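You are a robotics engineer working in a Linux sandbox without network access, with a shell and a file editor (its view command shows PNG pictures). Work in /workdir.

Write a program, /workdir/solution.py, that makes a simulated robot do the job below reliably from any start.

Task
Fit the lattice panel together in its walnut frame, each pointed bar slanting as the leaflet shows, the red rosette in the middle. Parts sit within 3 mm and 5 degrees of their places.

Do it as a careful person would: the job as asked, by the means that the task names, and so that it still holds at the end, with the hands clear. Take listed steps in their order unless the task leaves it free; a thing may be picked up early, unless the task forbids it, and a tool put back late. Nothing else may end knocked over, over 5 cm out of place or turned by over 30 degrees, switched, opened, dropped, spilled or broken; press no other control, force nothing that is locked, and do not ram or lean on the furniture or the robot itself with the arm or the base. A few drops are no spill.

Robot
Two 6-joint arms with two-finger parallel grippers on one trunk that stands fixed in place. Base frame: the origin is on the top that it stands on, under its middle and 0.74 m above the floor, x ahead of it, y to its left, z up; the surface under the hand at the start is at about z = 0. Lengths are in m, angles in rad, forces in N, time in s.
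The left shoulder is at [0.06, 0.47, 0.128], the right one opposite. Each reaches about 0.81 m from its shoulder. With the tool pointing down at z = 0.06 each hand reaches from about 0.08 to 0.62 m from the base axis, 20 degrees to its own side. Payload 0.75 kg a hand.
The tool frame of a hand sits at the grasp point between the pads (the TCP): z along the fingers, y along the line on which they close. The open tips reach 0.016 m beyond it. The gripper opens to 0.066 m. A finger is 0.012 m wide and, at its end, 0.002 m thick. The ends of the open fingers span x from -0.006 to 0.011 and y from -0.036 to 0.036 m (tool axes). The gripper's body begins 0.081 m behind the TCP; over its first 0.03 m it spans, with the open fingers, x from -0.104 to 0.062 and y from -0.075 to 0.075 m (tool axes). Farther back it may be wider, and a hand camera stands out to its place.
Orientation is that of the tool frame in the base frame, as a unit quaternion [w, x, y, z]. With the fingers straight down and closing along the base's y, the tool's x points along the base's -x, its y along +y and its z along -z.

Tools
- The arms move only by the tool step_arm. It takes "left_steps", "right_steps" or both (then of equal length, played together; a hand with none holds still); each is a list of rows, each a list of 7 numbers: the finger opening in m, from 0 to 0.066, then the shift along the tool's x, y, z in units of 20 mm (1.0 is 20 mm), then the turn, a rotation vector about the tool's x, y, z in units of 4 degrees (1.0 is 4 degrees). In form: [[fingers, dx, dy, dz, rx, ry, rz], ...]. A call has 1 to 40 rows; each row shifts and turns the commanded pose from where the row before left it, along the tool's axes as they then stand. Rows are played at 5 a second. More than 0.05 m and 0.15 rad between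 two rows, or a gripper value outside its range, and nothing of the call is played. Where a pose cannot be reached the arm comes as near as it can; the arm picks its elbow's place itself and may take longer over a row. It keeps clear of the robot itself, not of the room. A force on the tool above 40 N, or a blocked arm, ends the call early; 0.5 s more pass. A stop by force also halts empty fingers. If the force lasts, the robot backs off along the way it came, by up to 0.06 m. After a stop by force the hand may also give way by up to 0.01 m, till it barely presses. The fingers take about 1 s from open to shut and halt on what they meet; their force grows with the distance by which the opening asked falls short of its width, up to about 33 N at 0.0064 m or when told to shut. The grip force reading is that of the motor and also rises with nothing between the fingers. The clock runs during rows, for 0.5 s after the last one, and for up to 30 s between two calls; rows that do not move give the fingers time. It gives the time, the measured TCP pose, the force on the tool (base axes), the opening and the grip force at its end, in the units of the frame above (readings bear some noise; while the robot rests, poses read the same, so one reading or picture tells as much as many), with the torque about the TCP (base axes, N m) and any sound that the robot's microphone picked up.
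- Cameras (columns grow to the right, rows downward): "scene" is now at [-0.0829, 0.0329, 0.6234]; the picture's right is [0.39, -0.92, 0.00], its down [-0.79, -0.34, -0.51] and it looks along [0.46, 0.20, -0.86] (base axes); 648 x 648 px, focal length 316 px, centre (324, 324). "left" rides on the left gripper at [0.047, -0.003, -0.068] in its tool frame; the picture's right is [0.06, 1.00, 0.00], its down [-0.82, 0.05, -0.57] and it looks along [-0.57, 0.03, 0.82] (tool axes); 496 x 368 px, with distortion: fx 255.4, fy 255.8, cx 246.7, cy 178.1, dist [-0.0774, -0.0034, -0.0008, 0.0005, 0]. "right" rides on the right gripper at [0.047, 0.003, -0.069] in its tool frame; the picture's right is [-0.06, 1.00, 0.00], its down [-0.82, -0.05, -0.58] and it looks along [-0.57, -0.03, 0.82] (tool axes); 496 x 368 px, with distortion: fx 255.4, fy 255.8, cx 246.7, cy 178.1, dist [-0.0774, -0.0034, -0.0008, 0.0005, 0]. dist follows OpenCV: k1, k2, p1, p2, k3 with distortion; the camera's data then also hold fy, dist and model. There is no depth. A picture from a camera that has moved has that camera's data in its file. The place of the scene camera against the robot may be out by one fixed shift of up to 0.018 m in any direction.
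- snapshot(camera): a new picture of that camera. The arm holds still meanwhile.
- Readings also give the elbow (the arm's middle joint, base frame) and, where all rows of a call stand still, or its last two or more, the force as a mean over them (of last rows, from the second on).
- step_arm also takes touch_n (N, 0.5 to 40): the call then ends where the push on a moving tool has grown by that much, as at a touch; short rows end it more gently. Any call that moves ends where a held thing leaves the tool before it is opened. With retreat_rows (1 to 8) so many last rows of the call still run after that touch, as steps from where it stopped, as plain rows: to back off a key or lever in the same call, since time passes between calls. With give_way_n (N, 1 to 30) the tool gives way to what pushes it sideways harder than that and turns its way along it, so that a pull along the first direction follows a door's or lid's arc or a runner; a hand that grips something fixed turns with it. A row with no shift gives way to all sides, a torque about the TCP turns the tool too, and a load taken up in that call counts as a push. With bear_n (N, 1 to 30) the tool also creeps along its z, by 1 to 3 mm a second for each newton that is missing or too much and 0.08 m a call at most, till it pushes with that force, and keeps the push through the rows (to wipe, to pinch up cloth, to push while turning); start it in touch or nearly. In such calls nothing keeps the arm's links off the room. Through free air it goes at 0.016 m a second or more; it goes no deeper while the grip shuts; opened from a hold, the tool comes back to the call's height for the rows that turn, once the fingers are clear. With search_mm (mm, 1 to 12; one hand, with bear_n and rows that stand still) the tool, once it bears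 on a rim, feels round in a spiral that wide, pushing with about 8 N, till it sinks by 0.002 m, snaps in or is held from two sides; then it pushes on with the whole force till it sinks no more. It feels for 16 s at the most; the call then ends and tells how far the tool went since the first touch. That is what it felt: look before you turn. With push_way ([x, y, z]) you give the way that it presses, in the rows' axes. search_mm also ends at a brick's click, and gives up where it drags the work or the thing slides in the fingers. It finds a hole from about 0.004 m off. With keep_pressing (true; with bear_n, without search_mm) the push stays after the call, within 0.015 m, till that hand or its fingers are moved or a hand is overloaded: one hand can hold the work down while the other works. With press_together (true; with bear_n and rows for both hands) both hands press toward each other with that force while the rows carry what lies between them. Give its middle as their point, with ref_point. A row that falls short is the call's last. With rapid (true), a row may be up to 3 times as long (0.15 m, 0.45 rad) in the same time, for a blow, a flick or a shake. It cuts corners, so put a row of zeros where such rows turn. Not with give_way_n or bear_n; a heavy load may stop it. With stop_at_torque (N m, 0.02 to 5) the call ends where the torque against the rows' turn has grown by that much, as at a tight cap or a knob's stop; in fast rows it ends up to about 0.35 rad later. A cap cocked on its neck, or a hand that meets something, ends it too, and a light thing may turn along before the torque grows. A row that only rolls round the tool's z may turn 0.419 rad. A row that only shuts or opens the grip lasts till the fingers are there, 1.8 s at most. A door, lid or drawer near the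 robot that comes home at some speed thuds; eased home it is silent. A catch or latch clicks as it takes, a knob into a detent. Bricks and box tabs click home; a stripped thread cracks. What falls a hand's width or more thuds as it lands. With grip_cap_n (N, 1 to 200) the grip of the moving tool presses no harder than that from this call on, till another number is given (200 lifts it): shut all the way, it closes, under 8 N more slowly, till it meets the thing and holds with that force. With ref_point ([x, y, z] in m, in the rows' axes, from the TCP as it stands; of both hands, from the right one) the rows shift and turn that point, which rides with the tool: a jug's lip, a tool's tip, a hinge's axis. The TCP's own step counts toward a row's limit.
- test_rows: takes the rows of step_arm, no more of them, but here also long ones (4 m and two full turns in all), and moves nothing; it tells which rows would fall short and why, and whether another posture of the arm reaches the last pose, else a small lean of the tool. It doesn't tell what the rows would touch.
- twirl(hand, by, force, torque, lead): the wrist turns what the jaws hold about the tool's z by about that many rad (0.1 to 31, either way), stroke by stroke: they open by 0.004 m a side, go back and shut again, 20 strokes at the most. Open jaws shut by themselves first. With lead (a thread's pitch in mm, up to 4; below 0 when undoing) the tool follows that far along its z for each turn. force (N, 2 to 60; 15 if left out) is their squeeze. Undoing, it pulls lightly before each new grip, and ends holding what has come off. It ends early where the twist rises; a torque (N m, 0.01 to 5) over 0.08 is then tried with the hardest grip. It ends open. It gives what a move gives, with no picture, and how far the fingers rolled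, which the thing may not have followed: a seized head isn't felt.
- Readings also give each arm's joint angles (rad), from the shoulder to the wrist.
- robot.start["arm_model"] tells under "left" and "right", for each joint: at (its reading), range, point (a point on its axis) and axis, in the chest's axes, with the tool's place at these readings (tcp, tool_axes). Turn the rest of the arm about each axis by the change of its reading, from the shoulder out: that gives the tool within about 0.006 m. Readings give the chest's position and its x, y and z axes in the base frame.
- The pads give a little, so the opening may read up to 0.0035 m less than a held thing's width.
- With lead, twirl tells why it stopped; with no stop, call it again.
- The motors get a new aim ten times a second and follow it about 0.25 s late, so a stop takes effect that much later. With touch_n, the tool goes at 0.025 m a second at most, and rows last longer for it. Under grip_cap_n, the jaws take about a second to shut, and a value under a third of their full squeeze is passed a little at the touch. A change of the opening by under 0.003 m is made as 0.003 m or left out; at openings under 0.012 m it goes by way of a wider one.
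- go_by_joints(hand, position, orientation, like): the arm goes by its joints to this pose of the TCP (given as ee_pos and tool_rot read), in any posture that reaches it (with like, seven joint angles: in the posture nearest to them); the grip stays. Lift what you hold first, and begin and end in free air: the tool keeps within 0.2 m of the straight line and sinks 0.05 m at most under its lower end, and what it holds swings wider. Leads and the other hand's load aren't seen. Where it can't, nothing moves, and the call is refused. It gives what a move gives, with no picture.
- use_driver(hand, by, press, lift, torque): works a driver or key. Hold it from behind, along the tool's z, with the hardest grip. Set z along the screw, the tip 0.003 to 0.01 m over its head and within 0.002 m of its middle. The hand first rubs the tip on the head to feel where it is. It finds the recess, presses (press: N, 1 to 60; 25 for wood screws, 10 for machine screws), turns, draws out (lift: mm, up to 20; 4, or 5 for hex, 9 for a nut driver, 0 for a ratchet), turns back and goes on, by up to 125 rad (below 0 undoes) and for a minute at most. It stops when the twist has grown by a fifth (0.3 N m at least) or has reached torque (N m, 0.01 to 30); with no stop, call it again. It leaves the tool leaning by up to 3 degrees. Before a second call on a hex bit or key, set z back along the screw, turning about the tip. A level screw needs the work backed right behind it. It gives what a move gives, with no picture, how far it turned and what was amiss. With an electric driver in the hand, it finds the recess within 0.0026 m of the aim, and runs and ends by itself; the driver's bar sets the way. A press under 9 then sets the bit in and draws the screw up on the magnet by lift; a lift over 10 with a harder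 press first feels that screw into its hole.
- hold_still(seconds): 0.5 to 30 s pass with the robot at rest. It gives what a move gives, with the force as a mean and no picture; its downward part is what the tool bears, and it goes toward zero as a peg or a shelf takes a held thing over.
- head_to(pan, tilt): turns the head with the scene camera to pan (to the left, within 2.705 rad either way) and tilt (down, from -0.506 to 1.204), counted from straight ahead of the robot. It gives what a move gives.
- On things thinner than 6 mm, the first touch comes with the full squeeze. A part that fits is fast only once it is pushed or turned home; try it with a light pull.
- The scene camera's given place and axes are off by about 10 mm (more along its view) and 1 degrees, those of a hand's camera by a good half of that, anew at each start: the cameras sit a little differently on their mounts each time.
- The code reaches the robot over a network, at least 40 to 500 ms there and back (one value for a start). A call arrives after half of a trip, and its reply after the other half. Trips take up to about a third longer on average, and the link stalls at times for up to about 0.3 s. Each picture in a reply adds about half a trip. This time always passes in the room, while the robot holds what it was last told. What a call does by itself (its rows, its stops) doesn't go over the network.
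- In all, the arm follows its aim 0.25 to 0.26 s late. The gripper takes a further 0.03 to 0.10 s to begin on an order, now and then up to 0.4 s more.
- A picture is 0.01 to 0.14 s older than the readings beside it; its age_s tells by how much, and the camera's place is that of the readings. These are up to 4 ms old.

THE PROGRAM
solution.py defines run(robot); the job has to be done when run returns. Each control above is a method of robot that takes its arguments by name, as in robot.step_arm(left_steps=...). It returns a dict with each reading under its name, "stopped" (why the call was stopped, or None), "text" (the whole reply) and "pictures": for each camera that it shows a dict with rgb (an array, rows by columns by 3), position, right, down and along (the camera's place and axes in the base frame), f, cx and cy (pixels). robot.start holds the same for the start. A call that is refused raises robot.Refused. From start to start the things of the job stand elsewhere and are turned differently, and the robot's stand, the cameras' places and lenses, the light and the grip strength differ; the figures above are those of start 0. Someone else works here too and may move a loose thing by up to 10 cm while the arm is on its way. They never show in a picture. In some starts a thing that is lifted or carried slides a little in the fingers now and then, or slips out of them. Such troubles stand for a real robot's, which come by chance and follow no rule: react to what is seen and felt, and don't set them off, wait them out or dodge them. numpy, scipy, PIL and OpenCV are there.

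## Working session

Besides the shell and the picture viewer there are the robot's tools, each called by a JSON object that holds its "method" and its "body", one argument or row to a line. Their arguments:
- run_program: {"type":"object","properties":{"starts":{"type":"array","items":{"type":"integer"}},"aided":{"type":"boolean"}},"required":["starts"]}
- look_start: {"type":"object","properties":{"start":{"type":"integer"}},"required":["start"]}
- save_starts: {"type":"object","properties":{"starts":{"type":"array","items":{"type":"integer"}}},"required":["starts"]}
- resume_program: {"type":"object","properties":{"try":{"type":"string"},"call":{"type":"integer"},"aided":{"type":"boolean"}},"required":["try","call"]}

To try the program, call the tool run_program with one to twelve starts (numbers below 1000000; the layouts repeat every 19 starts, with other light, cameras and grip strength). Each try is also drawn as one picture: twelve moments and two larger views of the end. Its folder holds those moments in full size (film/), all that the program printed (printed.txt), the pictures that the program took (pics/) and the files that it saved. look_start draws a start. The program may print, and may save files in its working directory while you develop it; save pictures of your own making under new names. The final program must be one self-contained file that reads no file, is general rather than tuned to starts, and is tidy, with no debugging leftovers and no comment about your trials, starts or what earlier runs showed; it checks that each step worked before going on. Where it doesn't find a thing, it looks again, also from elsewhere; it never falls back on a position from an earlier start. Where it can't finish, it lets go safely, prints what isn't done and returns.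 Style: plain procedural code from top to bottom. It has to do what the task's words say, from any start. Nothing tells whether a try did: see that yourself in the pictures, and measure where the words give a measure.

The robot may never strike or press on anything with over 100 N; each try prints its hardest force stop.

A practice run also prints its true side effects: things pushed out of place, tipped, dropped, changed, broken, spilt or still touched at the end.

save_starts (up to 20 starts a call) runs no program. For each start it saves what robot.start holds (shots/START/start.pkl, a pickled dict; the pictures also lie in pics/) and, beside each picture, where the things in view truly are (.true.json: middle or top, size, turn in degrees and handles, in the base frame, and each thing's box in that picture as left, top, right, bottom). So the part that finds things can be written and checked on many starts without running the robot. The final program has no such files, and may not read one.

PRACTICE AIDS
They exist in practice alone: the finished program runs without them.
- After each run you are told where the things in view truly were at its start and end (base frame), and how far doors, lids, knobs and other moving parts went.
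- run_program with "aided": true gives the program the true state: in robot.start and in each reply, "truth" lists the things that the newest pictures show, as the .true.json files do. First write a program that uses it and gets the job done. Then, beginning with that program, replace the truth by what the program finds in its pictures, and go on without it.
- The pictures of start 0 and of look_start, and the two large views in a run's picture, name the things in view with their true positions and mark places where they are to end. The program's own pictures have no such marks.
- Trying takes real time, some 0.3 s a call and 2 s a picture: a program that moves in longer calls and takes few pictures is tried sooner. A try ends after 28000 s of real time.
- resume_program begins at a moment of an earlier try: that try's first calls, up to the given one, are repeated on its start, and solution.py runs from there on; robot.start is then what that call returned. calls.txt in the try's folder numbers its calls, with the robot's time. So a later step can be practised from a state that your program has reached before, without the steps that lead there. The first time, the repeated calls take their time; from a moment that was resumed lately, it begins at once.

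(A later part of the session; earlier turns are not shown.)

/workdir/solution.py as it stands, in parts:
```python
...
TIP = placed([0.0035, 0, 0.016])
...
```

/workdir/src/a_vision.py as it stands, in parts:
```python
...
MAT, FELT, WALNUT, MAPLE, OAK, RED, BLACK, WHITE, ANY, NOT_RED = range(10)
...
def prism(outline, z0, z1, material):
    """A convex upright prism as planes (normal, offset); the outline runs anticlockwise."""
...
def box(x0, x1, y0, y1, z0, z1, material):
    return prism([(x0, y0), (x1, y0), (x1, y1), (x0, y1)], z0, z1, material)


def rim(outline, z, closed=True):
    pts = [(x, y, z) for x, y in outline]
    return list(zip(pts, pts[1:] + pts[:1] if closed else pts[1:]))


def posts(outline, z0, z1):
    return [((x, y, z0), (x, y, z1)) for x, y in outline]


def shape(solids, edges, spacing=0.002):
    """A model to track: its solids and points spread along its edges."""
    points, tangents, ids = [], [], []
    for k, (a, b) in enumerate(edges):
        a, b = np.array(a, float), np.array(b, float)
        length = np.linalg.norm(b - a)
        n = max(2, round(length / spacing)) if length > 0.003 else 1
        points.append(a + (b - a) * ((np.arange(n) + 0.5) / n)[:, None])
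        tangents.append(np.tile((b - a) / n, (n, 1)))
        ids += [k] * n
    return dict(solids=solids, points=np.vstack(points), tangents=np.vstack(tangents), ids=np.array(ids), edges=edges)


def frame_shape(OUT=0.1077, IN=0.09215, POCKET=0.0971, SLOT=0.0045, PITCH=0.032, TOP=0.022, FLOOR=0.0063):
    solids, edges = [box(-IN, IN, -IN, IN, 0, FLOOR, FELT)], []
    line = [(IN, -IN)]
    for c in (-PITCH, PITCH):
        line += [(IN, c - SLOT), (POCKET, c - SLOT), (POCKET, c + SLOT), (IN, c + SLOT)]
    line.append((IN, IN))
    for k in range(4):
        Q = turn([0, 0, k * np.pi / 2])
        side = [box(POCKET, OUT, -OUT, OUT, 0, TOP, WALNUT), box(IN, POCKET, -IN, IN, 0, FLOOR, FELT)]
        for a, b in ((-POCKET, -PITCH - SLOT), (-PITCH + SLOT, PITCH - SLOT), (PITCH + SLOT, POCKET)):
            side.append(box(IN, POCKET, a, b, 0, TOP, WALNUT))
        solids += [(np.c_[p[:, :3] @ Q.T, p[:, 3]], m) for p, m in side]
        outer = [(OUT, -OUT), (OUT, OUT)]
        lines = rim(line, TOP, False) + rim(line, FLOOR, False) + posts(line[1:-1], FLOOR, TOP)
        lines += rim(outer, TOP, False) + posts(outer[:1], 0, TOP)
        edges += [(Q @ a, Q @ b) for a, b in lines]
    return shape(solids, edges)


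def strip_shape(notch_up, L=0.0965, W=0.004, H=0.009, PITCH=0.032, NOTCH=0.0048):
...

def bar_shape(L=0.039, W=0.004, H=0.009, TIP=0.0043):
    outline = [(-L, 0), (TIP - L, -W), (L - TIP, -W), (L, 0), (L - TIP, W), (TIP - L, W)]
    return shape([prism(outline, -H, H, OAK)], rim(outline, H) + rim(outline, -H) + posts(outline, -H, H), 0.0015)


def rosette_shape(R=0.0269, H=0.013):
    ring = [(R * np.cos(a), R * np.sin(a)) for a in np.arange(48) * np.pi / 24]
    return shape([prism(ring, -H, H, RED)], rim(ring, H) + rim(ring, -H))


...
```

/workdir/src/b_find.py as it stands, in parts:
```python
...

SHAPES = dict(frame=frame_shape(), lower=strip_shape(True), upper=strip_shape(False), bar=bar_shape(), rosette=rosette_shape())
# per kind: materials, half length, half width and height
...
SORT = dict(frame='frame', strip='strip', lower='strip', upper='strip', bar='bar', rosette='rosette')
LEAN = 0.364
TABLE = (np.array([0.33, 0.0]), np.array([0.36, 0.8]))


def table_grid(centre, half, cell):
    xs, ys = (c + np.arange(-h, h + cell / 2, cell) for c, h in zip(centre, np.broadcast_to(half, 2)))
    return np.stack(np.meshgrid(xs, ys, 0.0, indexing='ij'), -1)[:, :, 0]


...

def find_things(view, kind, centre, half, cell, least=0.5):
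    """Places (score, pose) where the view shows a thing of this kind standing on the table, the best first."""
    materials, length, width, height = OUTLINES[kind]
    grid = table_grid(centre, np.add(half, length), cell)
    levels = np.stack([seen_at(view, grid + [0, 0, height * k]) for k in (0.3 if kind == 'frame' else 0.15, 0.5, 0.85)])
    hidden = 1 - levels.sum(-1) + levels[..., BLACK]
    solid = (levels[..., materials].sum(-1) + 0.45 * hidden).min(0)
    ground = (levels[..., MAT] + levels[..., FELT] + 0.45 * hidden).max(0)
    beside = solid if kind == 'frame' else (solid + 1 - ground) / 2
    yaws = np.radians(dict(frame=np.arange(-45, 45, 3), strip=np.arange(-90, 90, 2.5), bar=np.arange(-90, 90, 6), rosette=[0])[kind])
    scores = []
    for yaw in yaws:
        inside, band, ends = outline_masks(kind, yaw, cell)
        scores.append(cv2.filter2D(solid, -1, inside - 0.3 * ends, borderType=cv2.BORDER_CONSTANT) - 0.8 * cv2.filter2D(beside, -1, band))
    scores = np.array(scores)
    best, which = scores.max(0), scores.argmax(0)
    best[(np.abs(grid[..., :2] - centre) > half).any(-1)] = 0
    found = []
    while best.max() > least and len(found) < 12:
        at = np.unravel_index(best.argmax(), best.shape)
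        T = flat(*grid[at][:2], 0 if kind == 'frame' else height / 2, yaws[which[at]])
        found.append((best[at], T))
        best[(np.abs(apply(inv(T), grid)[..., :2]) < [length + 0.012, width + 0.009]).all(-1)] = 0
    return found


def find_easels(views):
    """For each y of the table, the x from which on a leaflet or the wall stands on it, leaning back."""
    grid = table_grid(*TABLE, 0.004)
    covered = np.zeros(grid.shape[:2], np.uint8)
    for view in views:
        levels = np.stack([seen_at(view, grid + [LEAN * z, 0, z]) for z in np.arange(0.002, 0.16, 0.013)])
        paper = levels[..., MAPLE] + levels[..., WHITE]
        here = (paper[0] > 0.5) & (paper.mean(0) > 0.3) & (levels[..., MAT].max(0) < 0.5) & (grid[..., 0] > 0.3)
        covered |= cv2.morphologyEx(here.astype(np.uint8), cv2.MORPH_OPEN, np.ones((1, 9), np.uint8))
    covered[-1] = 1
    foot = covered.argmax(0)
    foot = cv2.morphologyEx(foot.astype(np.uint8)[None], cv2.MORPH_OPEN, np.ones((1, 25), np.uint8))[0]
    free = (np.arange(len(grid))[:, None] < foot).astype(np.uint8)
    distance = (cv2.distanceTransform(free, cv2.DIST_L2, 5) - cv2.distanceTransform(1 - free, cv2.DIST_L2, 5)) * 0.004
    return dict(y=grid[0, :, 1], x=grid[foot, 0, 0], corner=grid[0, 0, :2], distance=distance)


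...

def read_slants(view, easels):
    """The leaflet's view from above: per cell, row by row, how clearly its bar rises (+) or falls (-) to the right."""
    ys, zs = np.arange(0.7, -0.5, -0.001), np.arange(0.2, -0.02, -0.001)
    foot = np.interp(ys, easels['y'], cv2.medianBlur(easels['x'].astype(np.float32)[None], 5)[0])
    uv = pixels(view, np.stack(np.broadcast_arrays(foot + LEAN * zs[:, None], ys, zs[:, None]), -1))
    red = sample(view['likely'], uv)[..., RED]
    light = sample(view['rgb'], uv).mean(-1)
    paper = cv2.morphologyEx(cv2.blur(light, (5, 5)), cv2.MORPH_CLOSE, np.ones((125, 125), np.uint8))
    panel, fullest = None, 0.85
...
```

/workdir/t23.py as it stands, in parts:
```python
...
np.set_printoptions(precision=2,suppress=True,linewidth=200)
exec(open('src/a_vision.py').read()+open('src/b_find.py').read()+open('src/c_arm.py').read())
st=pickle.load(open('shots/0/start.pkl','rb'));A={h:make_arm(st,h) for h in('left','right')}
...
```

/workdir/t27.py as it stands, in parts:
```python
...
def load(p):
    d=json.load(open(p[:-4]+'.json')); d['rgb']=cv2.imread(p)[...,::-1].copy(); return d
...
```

```bash
cd /workdir; for f in runs/01[2346]_start*/; do g=$f/notes.txt; [ -f $g ] || g=$f/printed.txt; python3 - "$g" <<'EOF'
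import sys,re
out=[]
for l in open(sys.argv[1]):
    m=re.search(r'^\s*(\d+).*slid \[(.*?)\] (\S+) (\S+)',l)
    if m:
        v=[float(x) for x in m[2].split()]
        if abs(v[4])>3.5 or abs(v[2])>3.5 or abs(v[0])>3: out.append('%s:%s%s'%(m[1],'H' if 'held' in l else '',[v[0],v[2],v[4]]))
print(sys.argv[1].split('/')[1], ' '.join(out)[:400])
EOF
done
```

```text
012_start17 
012_start18 
013_start0 196:[-0.5, 3.8, 2.8] 198:[0.8, -3.7, -2.9] 215:[-0.8, 5.0, 3.9] 256:[0.1, -3.7, -3.5] 260:[0.2, 4.2, 2.2] 318:[-0.7, 6.3, 3.9] 321:[-0.2, -3.7, -3.5] 322:[-0.1, -4.1, -3.1] 331:[-0.7, 4.3, 3.2]
013_start5 369:[-3.6, 0.6, 48.2] 373:[2.8, 1.3, -50.3] 439:[0.3, -0.2, 3.8] 440:[-0.4, 0.2, -4.1] 452:[-2.8, 1.1, 47.4] 470:[2.8, 1.2, -48.0] 514:[1.3, 0.4, 4.4] 518:[-1.5, -0.2, -7.6]
014_start100 
014_start101 
014_start102 
014_start103 
014_start104 212:[0.2, -4.6, -3.5]
014_start105 
014_start106 
014_start107 
014_start108 481:[-0.5, 0.8, 4.6] 491:[0.1, 0.9, 8.6]
014_start109 278:H[-4.1, 1.7, 0.6]
014_start110 
014_start111 170:H[-0.1, -11.6, -6.1] 219:[0.0, -4.6, -3.3] 521:[-1.3, 0.8, -3.9] 633:H[3.4, -1.5, -0.3]
016_start102 244:[-0.9, 3.9, 3.4] 307:[0.8, -0.1, 6.0]
016_start103 
016_start105 
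016_start107 
```

```bash
cd /workdir; cat replay.py; echo ------; cat t35.py; ls -la data | head -20; du -sh runs; df -h . | tail -1; python3 - <<'EOF'
import pickle
s,log,job=pickle.load(open('runs/016_start103/log.pkl','rb'))
print(s['arm_model']['left']['range'])
for n,kw,r in log[::-1]:
    if r.get('truth'): print(n,kw.keys(),r['truth'][:3]); break
print([ (n, 'truth' in r, len(r.get('truth') or [])) for n,kw,r in log[-6:]])
EOF
```

```text
"""Replays a logged run with the code that made it and stores the inputs of every look."""
import sys, pickle, copy, os, io, contextlib
run_dir, code = sys.argv[1], sys.argv[2]
G = {}
exec(open(code).read(), G)
np = G['np']
start, LOG, _ = pickle.load(open(run_dir + '/log.pkl', 'rb'))
class Fake:
    Refused = Exception
    def __init__(s): s.start = start; s.k = 0
    def __getattr__(s, name):
        def call(**kw):
            n, k, r = LOG[s.k]; s.k += 1
            assert n == name, (n, name, s.k)
            if name == 'snapshot': s.last = r
            return r
        return call
fake = Fake()
out = []
G['save'] = lambda *a, **k: None
G['dump'] = lambda job: None
look0 = G['look']
def look(job, arm):
    v = look0(job, arm)
    f = sys._getframe(1)
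    out.append(dict(caller=f.f_code.co_name, pic=fake.last['pictures'][arm['hand']], truth=fake.last.get('truth'), T=v['T'], tool=G['tool'](arm), arm={k: copy.deepcopy(x) for k, x in arm.items() if k != 'sightings'},
                    frame=job['frame'], seen=job.get('seen'), places=copy.deepcopy(job['places']), seat=f.f_locals.get('seat'), part=copy.deepcopy(f.f_locals.get('part')), time=G['DBG']['time']))
    return v
G['look'] = look
with contextlib.redirect_stdout(io.StringIO()):
    try: G['run'](fake)
    except Exception as e: sys.stderr.write('stopped %r\n' % e)
print(len(out), fake.k, len(LOG))
pickle.dump(out, open('data/%s.pkl' % os.path.basename(run_dir), 'wb'))
------
import pickle, sys, glob
G = {}
exec(open('dev.py').read(), G)
globals().update({k: v for k, v in G.items() if not k.startswith('__')})
def view_of(d):
    v = make_view(d['pic'], d['arm'].get('mat')); v['T'] = d['T']; mask_fingers(v, d['tool'], d['arm']['width']); return v
if __name__ == '__main__':
  for name in sys.argv[1:]:
    D = pickle.load(open('data/%s.pkl' % name, 'rb'))
    for i, d in enumerate(D):
        if d['caller'] != 'locate': continue
        v = view_of(d); part = d['part']; sort = SORT[part['kind']]
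        found = sorted(find_things(v, sort, part['T'][:2, 3], 0.03, 0.0015, 0.4), key=lambda f: np.linalg.norm(f[1][:2, 3] - part['T'][:2, 3]))
        if not found: print(i, 'none'); continue
        out = []
        for sz, st in ((0.0003, 0), (0.003, 0), (0.003, 0.01)):
            bs = [dict(shape=SHAPES['upper' if part['kind'] == 'strip' else part['kind']], T=found[0][1] @ placed([a, 0, 0]), sigma=np.array([0.008, 0.004, sz, st, st, 0 if sort == 'rosette' else 0.06])) for a in ((0, 0.006, -0.006) if sort == 'strip' else (0,))]
            for b in bs: fit(v, [b], (12, 6, 3, 2, 2))
            b = max(bs, key=lambda b: b['support'])
            out.append('%.2f z %4.1f sd %.1f' % (b['support'], (b['T'][2, 3] - found[0][1][2, 3]) * 1e3, np.sqrt(b['cov'][2, 2]) * 1e3) + (' tilt %s' % np.degrees(turn_of(level(b['T'])[:3, :3].T @ b['T'][:3, :3]))[:2] if st else ''))
        print(name[-3:], i, d['arm']['hand'][0], '%-8s' % part['kind'], 'h %3.0f' % (d['tool'][2, 3] * 1e3), ' | '.join(out))
total 750224
drwxr-xr-x  2 agent agent      4096 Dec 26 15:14 .
drwxr-xr-x 10 agent agent      4096 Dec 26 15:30 ..
-rw-r--r--  1 agent agent 182674365 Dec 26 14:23 013_start0.pkl
-rw-r--r--  1 agent agent  87054790 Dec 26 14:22 013_start5.pkl
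-rw-r--r--  1 agent agent  93868678 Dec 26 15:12 014_start100.pkl
-rw-r--r--  1 agent agent  46084820 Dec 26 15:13 014_start101.pkl
-rw-r--r--  1 agent agent  33848435 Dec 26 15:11 014_start102.pkl
-rw-r--r--  1 agent agent  56089008 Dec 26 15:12 014_start103.pkl
-rw-r--r--  1 agent agent 112746832 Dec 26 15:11 014_start104.pkl
-rw-r--r--  1 agent agent  41622069 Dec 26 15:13 014_start108.pkl
-rw-r--r--  1 agent agent  57198799 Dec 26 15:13 014_start109.pkl
-rw-r--r--  1 agent agent  53292384 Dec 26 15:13 014_start111.pkl
-rw-r--r--  1 agent agent    285036 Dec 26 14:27 moves_013_start0.pkl
-rw-r--r--  1 agent agent    138776 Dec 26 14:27 moves_013_start5.pkl
-rw-r--r--  1 agent agent    316871 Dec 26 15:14 rows_014_start100.pkl
-rw-r--r--  1 agent agent    374880 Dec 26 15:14 rows_014_start101.pkl
-rw-r--r--  1 agent agent    122424 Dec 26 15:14 rows_014_start102.pkl
-rw-r--r--  1 agent agent    183343 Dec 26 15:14 rows_014_start103.pkl
-rw-r--r--  1 agent agent    379220 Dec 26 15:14 rows_014_start104.pkl
3.1G	runs
/dev/vda        252G  5.4G   76G   7% /
[[-3.05433, 3.05433], [-1.81514, 1.22173], [0.0, 0.0], [0.03491, 3.10669], [-3.05433, 3.05433], [-1.8326, 2.19911], [-3.05433, 3.05433]]
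step_arm dict_keys(['right_steps']) [{'name': 'walnut lattice frame', 'centre': [0.355, 0.068, 0.011], 'size': [0.216, 0.216, 0.022], 'yaw': -88.0, 'tilt': 0, 'foot_top_z': [0.0, 0.022]}, {'name': 'notched maple strip', 'centre': [0.388, 0.069, 0.015], 'size': [0.193, 0.008, 0.018], 'yaw': 92.0, 'tilt': 0, 'foot_top_z': [0.006, 0.024]}, {'name': 'notched maple strip', 'centre': [0.354, 0.1, 0.015], 'size': [0.193, 0.008, 0.018], 'yaw': -178.0, 'tilt': 180, 'foot_top_z': [0.006, 0.024]}]
[('step_arm', True, 0), ('step_arm', True, 0), ('step_arm', True, 0), ('snapshot', True, 0), ('step_arm', True, 0), ('step_arm', True, 0)]
```

```bash
cd /workdir; python3 - <<'EOF'
import pickle
for st in (103,105,102):
    s,log,job=pickle.load(open('runs/016_start%d/log.pkl'%st,'rb'))
    print(st,''.join('%s%d '%(n[1], len(r.get('truth') or [])) for n,kw,r in log[-40:]))
    print(log[-1][2]['text'][-300:])
EOF
grep -h "locate" runs/016_*/notes.txt | awk '{print $3, $(NF-2)}' | sort | awk '{a[$1]=a[$1]" "$2} END {for (k in a) print k, substr(a[k],1,120)}'
```

```text
103 n15 t15 n15 t15 n15 t15 t15 t15 t15 n15 t16 n16 t16 n16 t16 t16 t16 t16 t16 n16 t16 t16 n16 t16 n16 t16 n16 t16 n16 t16 n16 t16 n16 t16 t0 t0 t0 n0 t0 t0 
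t_joint angles: [0.012, -0.297, 0.0, 1.745, 0.019, 1.663, -0.052]
right_elbow: [0.029, -0.4701, 0.4321]
right joints allow a turn about the tool's z of: [2.967, -2.967]
chest position: [0.0001, 0.0, 0.1281]
chest axes: [[1.0, 0.0, 0.0], [0.0, 1.0, 0.0], [0.0, 0.0, 1.0]]
head pan, tilt: [-0.452, 1.0]
105 t16 n16 t16 t16 t16 t16 n16 t16 t16 n16 t16 n16 t16 t16 t16 t16 t16 n16 t16 t16 n16 t16 n16 t16 n16 t16 n16 t16 n16 t16 n16 t16 n16 t16 t0 t0 t0 n0 t0 t0 
ght_joint angles: [-0.023, -0.29, 0.0, 1.742, 0.017, 1.733, 0.042]
right_elbow: [0.0311, -0.4692, 0.433]
right joints allow a turn about the tool's z of: [2.967, -2.967]
chest position: [-0.0001, 0.0, 0.128]
chest axes: [[1.0, 0.0, 0.0], [0.0, 1.0, 0.0], [0.0, 0.0, 1.0]]
head pan, tilt: [-0.45, 1.0]
102 t15 t15 n15 t16 t16 t16 t16 t16 t16 t16 t16 n16 t16 n16 t16 n16 t16 t16 t16 n16 t16 t15 n15 t15 n15 t15 n15 t15 n15 t15 n15 t15 n15 t15 t15 t15 t15 n15 t15 t16 
joint angles: [-0.04, -0.288, 0.0, 1.74, 0.044, 1.674, -0.075]
right_elbow: [0.032, -0.469, 0.433]
right joints allow a turn about the tool's z of: [3.142, -2.967]
chest position: [-0.0001, 0.0001, 0.128]
chest axes: [[1.0, 0.0, 0.0], [0.0, 1.0, 0.0], [0.0, 0.0, 1.0]]
head pan, tilt: [-0.452, 1.002]
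strip  0.87 0.88 0.88 0.88 0.89 0.89 0.89 0.89 0.97 0.98 0.98 0.98 0.99 0.99 0.99 0.99
lower  0.96 0.96 0.99 0.99 0.99 0.99 0.99 1.00
upper  0.99 0.99 0.99 0.99 0.99 0.99 0.99 0.99 0.99 0.99
rosette  0.93 0.97 0.98 0.98 0.99 1.00 1.00 1.00
bar  0.81 0.88 0.91 0.91 0.91 0.91 0.92 0.92 0.92 0.93 0.93 0.94 0.94 0.95 0.95 0.95 0.95 0.95 0.95 0.95 0.95 0.96 0.97 0.97
```

```bash
cd /workdir; ls runs/016_start102/film; grep -h slants runs/016_start10[2357]/notes.txt | cut -c1-70; python3 - <<'EOF'
import cv2, numpy as np
ims=[]
for s in (102,107,103,105):
    im=cv2.imread('runs/016_start%d/film.png'%s)[600:1000,120:520]
    ims.append(cv2.resize(im[60:300,0:240],None,fx=2.6,fy=2.6,interpolation=cv2.INTER_CUBIC))
cv2.imwrite('v/ends.png',np.vstack([np.hstack(ims[:2]),np.hstack(ims[2:])]))
EOF
```

```text
00_0s.png
01_25s.png
02_50s.png
03_77s.png
04_114s.png
05_167s.png
06_214s.png
07_305s.png
08_424s.png
09_555s.png
10_618s.png
11_698s.png
  79 slants 6 [ 5.1  6.  -5.1 -5.9 -0.4 -6.  -5.2  5.9  4.8] ['strip',
  77 slants 6 [ 6.2  6.4 -4.5 -5.7 -0.6 -3.6 -5.   5.6  3.8] ['strip',
  73 slants 6 [ 4.8  5.3 -5.  -5.2 -0.4 -5.4 -4.5  5.   4.6] ['strip',
  73 slants 6 [ 5.2  5.5 -4.7 -5.3 -0.3 -5.1 -4.6  5.1  4.3] ['strip',
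```

View /workdir/v/ends.png

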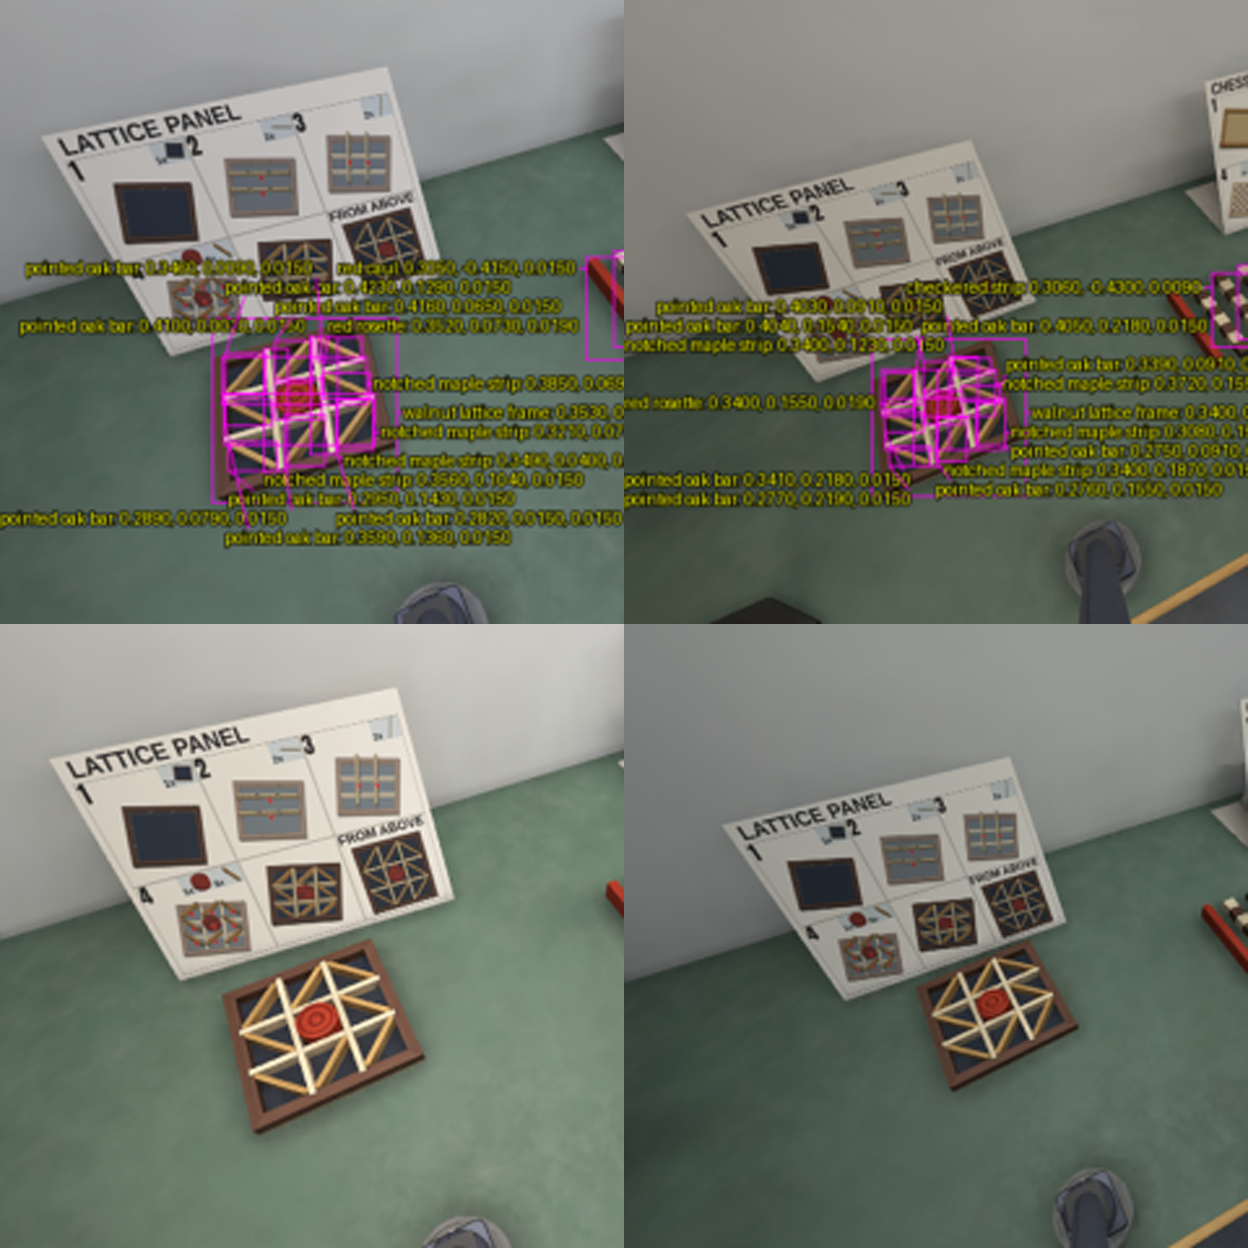

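```bash
cd /workdir; cat > measure.py <<'EOF'
"""Measures the last true positions in an aided log against the places."""
import pickle, sys, numpy as np
def wrapped(a, p): return (a + p / 2) % p - p / 2
def measure(truth):
    fr = [t for t in truth if 'lattice frame' in t['name']]
    if not fr: return 'no frame'
    c, yaw = np.array(fr[0]['centre']), wrapped(fr[0]['yaw'], 90)
    a = np.radians(yaw); R = np.array([[np.cos(a), np.sin(a)], [-np.sin(a), np.cos(a)]])
    worst, turn, zs, cells, n = 0, 0, 0, {}, 0
    for t in truth:
        p = R @ (np.array(t['centre'][:2]) - c[:2]) * 1e3
        if np.abs(p).max() > 110 or 'frame' in t['name']: continue
        n += 1
        if 'maple' in t['name']:
            off = np.linalg.norm(p - np.round(p / 32) * 32); d = abs(wrapped(t['yaw'] - yaw, 90)); z = 15.3
        elif 'oak' in t['name']:
            off = np.linalg.norm(p - np.round(p / 64) * 64); d = abs(wrapped(t['yaw'] - yaw - 45, 90)); z = 15.3
            cells[tuple(1 - np.round(p / 64).astype(int))] = '/' if wrapped(t['yaw'] - yaw, 180) < 0 else '\\'
        else:
            off = np.linalg.norm(p); d = 0; z = 19.3
        worst, turn, zs = max(worst, off), max(turn, d, min(t['tilt'], 180 - t['tilt'])), max(zs, abs(t['centre'][2] * 1e3 - z))
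    return '%d parts, worst xy %.1f z %.1f turn %.0f  %s' % (n, worst, zs, turn, ' '.join(''.join(cells.get((r, c), '.') for c in range(3)) for r in range(3)))
if __name__ == '__main__':
    for d in sys.argv[1:]:
        try: s, log, job = pickle.load(open(d + '/log.pkl', 'rb'))
        except Exception as e: print(d, e); continue
        ts = [r['truth'] for n, kw, r in log if r.get('truth')]
        print(d, sum(p['done'] for p in job['places']), measure([t for t in ts if any('lattice frame' in x['name'] for x in t)][-1]) if ts else '')
EOF
python3 measure.py runs/013_start* runs/014_start1{00,01,04,06,08,09,10,11} runs/016_start*
```

```text
runs/013_start0 13 13 parts, worst xy 1.4 z 0.3 turn 1  //\ \.\ \//
runs/013_start5 4 4 parts, worst xy 0.7 z 0.3 turn 0  ... ... ...
runs/014_start100 13 13 parts, worst xy 1.1 z 0.7 turn 1  //\ \.\ \//
runs/014_start101 13 13 parts, worst xy 1.1 z 3.7 turn 1  //\ \.\ \//
runs/014_start104 13 13 parts, worst xy 1.1 z 0.7 turn 1  //\ \.\ \//
runs/014_start106 13 13 parts, worst xy 1.0 z 0.3 turn 1  //\ \.\ \//
runs/014_start108 13 13 parts, worst xy 1.0 z 0.3 turn 1  //\ \.\ \//
runs/014_start109 13 13 parts, worst xy 1.1 z 0.3 turn 1  //\ \.\ \//
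runs/014_start110 13 13 parts, worst xy 1.2 z 0.3 turn 1  //\ \.\ \//
runs/014_start111 13 13 parts, worst xy 1.0 z 3.7 turn 1  //\ \.\ \//
runs/016_start102 13 13 parts, worst xy 1.4 z 0.3 turn 1  //\ \.\ \//
runs/016_start103 13 13 parts, worst xy 1.2 z 0.3 turn 1  //\ \.\ \//
runs/016_start105 13 13 parts, worst xy 0.7 z 1.7 turn 1  //\ \.\ \//
runs/016_start107 13 13 parts, worst xy 1.1 z 0.3 turn 1  //\ \.\ \//
```

```bash
cd /workdir; python3 - <<'EOF'
import cv2, numpy as np, pickle
ims=[cv2.imread('runs/%s/film.png'%s)[600:1000] for s in ('014_start102','016_start102')]
cv2.imwrite('v/ends.png',np.vstack(ims))
for r in ('013_start0','014_start100','014_start101','014_start104','014_start106','014_start108','014_start109','014_start110','014_start111','016_start102','016_start103','016_start105','016_start107'):
    s,log,job=pickle.load(open('runs/%s/log.pkl'%r,'rb'))
    fr=[t for t in s['truth'] if 'frame' in t['name']]
    print(r, len(log[-1][2].get('truth') or []), [k for k in log[-1][1]], fr and fr[0]['yaw'], sorted({t['name'] for n,k,x in log[-12:] for t in x.get('truth') or []}), sorted({k for t in s['truth'] for k in t}) if r.endswith('107') else '')
EOF
```

```text
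013_start0 16 ['right_steps'] 101.0 ['checkered strip', 'notched maple strip', 'pointed oak bar', 'red rosette', 'walnut lattice frame'] 
014_start100 0 ['right_steps'] 171.0 ['checkered strip', 'notched maple strip', 'pointed oak bar', 'red caul', 'red rosette', 'walnut lattice frame'] 
014_start101 0 ['right_steps'] -92.0 ['leaflet', 'notched maple strip', 'pointed oak bar', 'red rosette', 'walnut lattice frame'] 
014_start104 0 ['right_steps'] -180.0 ['notched maple strip', 'pointed oak bar', 'red rosette', 'walnut lattice frame'] 
014_start106 0 ['right_steps'] -90.0 ['checkered strip', 'leaflet', 'notched maple strip', 'pointed oak bar', 'red rosette', 'walnut lattice frame'] 
014_start108 0 ['right_steps'] 1.0 ['leaflet', 'notched maple strip', 'pointed oak bar', 'red caul', 'red rosette', 'walnut lattice frame'] 
014_start109 0 ['right_steps'] -84.0 ['leaflet', 'notched maple strip', 'pointed oak bar', 'red caul', 'red rosette', 'walnut lattice frame'] 
014_start110 0 ['right_steps'] -81.0 ['checkered strip', 'leaflet', 'notched maple strip', 'pointed oak bar', 'red rosette', 'walnut lattice frame'] 
014_start111 0 ['right_steps'] 170.0 ['leaflet', 'notched maple strip', 'pointed oak bar', 'red rosette', 'walnut lattice frame'] 
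016_start102 16 ['right_steps'] -96.0 ['checkered strip', 'leaflet', 'notched maple strip', 'pointed oak bar', 'red caul', 'red rosette', 'walnut lattice frame'] 
016_start103 0 ['right_steps'] -87.0 ['leaflet', 'notched maple strip', 'pointed oak bar', 'red caul', 'red rosette', 'walnut lattice frame'] 
016_start105 0 ['right_steps'] -87.0 ['checkered strip', 'leaflet', 'notched maple strip', 'pointed oak bar', 'red rosette', 'walnut lattice frame'] 
016_start107 16 ['right_steps'] -90.0 ['checkered strip', 'leaflet', 'notched maple strip', 'pointed oak bar', 'red caul', 'red rosette', 'walnut lattice frame'] ['centre', 'foot_top_z', 'name', 'size', 'tilt', 'yaw']
```

View /workdir/v/ends.png

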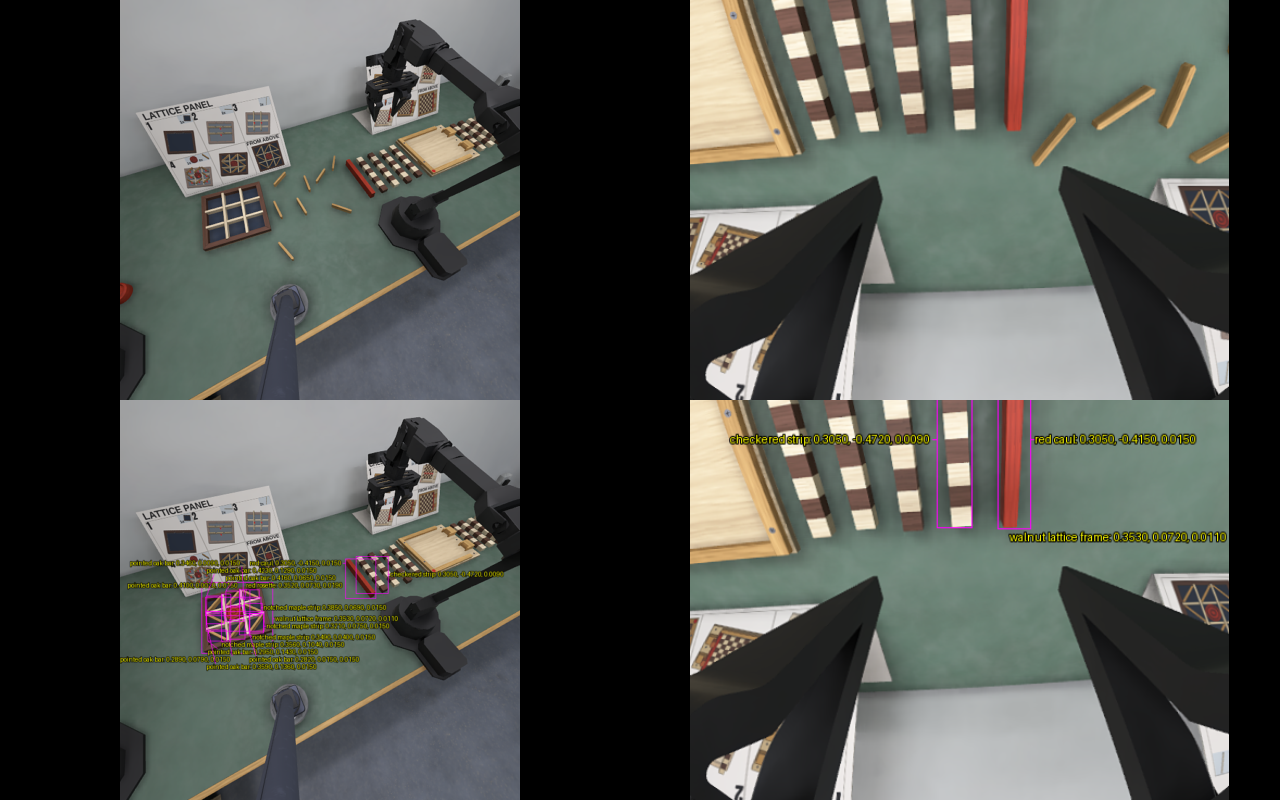

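```bash
cd /workdir; mkdir -p old/src016; cp src/*.py old/src016/; cp solution.py old/sol016.py; python3 - <<'EOF'
# ---------------- a_vision
p='src/a_vision.py'; s=open(p).read()
s=s.replace('''def frame_shape(OUT''','''def turned(solids, edges, Q):
    return [(np.c_[p[:, :3] @ Q.T, p[:, 3]], m) for p, m in solids], [(Q @ a, Q @ b) for a, b in edges]


def frame_shape(OUT''')
s=s.replace('''        Q = turn([0, 0, k * np.pi / 2])
        side = [box(POCKET''','''        side = [box(POCKET''')
s=s.replace('''        solids += [(np.c_[p[:, :3] @ Q.T, p[:, 3]], m) for p, m in side]
        outer =''','''        outer =''')
s=s.replace('''        edges += [(Q @ a, Q @ b) for a, b in lines]
''','''        side, lines = turned(side, lines, turn([0, 0, k * np.pi / 2]))
        solids += side
        edges += lines
''')
s=s.replace('''def bar_shape(L=0.039, W=0.004, H=0.009, TIP=0.0043):
    outline = [(-L, 0), (TIP - L, -W), (L - TIP, -W), (L, 0), (L - TIP, W), (TIP - L, W)]
    return shape([prism(outline, -H, H, OAK)], rim(outline, H) + rim(outline, -H) + posts(outline, -H, H), 0.0015)
''','''def flat_strip_shape(L=0.0965, W=0.009, H=0.004):
    outline = [(-L, -W), (L, -W), (L, W), (-L, W)]
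    return shape([prism(outline, -H, H, MAPLE)], rim(outline, H) + rim(outline, -H) + posts(outline, -H, H))


def bar_shape(roll, L=0.039, W=0.004, H=0.009, TIP=0.0043):
    outline = [(-L, 0), (TIP - L, -W), (L - TIP, -W), (L, 0), (L - TIP, W), (TIP - L, W)]
    edges = rim(outline, H) + rim(outline, -H) + posts(outline, -H, H)
    return shape(*turned([prism(outline, -H, H, OAK)], edges, turn([roll, 0, 0])), 0.0015)
''')
s=s.replace(", ids=np.array(ids), edges=edges)",", ids=np.array(ids))")
open(p,'w').write(s)

# ---------------- b_find
p='src/b_find.py'; s=open(p).read()
a=s.index("SHAPES = dict("); b=s.index("LEAN = 0.364")
s=s[:a]+'''# A strip is a lower one if its notches are on top and an upper one if they are underneath; a flat part lies on its side.
SHAPES = dict(frame=frame_shape(), lower=strip_shape(True), upper=strip_shape(False), strip=strip_shape(False), bar=bar_shape(0),
              rosette=rosette_shape(), flat_strip=flat_strip_shape(), flat_bar=bar_shape(np.pi / 2))
SORT = {kind: 'strip' if kind in ('lower', 'upper') else kind for kind in SHAPES}
FAMILY = {kind: sort.replace('flat_', '') for kind, sort in SORT.items()}
# per sort: materials, half length, half width and height
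OUTLINES = dict(frame=([WALNUT], 0.1077, 0.1077, 0.022), rosette=([RED], 0.0275, 0.0275, 0.026),
                strip=([MAPLE, WHITE], 0.0965, 0.004, 0.018), flat_strip=([MAPLE, WHITE], 0.0965, 0.009, 0.008),
                bar=([OAK], 0.037, 0.004, 0.018), flat_bar=([OAK], 0.038, 0.009, 0.008))
'''+s[b:]
s=s.replace('''def find_things(view, kind, centre, half, cell, least=0.5):
    """Places (score, pose) where the view shows a thing of this kind standing on the table, the best first."""''','''def find_things(view, kind, centre, half, cell, least=0.5, base=0.0):
    """Places (score, pose) where the view shows a thing of this kind standing at the height base, the best first."""''')
s=s.replace("grid + [0, 0, height * k]) for k in","grid + [0, 0, base + height * k]) for k in")
s=s.replace("rosette=[0])[kind])","rosette=[0])[FAMILY[kind]])")
s=s.replace("0 if kind == 'frame' else height / 2, yaws[which[at]])","0 if kind == 'frame' else base + height / 2, yaws[which[at]])")
s=s.replace('''def find_easels(views):''','''def distance_map(free):
    """For each cell of the table, how far it lies from the nearest one that isn't free; below 0 among those."""
    free = free.astype(np.uint8)
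    return (cv2.distanceTransform(free, cv2.DIST_L2, 5) - cv2.distanceTransform(1 - free, cv2.DIST_L2, 5)) * CELL


def on_map(distances, P):
    cells = np.clip(np.rint((P[..., :2] - TABLE[0] + TABLE[1]) / CELL).astype(int), 0, np.array(distances.shape) - 1)
    return distances[cells[..., 0], cells[..., 1]]


def find_easels(views):''')
s=s.replace("    grid = table_grid(*TABLE, 0.004)\n    covered","    grid = table_grid(*TABLE, CELL)\n    covered")
a=s.index("    free = (np.arange(len(grid))[:, None] < foot)"); b=s.index("def read_slants")
s=s[:a]+'''    return dict(y=grid[0, :, 1], x=grid[foot, 0, 0], distance=distance_map(np.arange(len(grid))[:, None] < foot))


def easel_distance(easels, P):
    return np.maximum(on_map(easels['distance'], P - P[..., 2:] * [LEAN, 0, 0]), P[..., 2] - 0.28)


'''+s[b:]
s=s.replace("TABLE = (np.array([0.33, 0.0]), np.array([0.36, 0.8]))\n","TABLE = (np.array([0.33, 0.0]), np.array([0.36, 0.8]))\nCELL = 0.004\n")
open(p,'w').write(s)
EOF
grep -n "edges'\]" src/*.py | head
```

```text
(no output)
```

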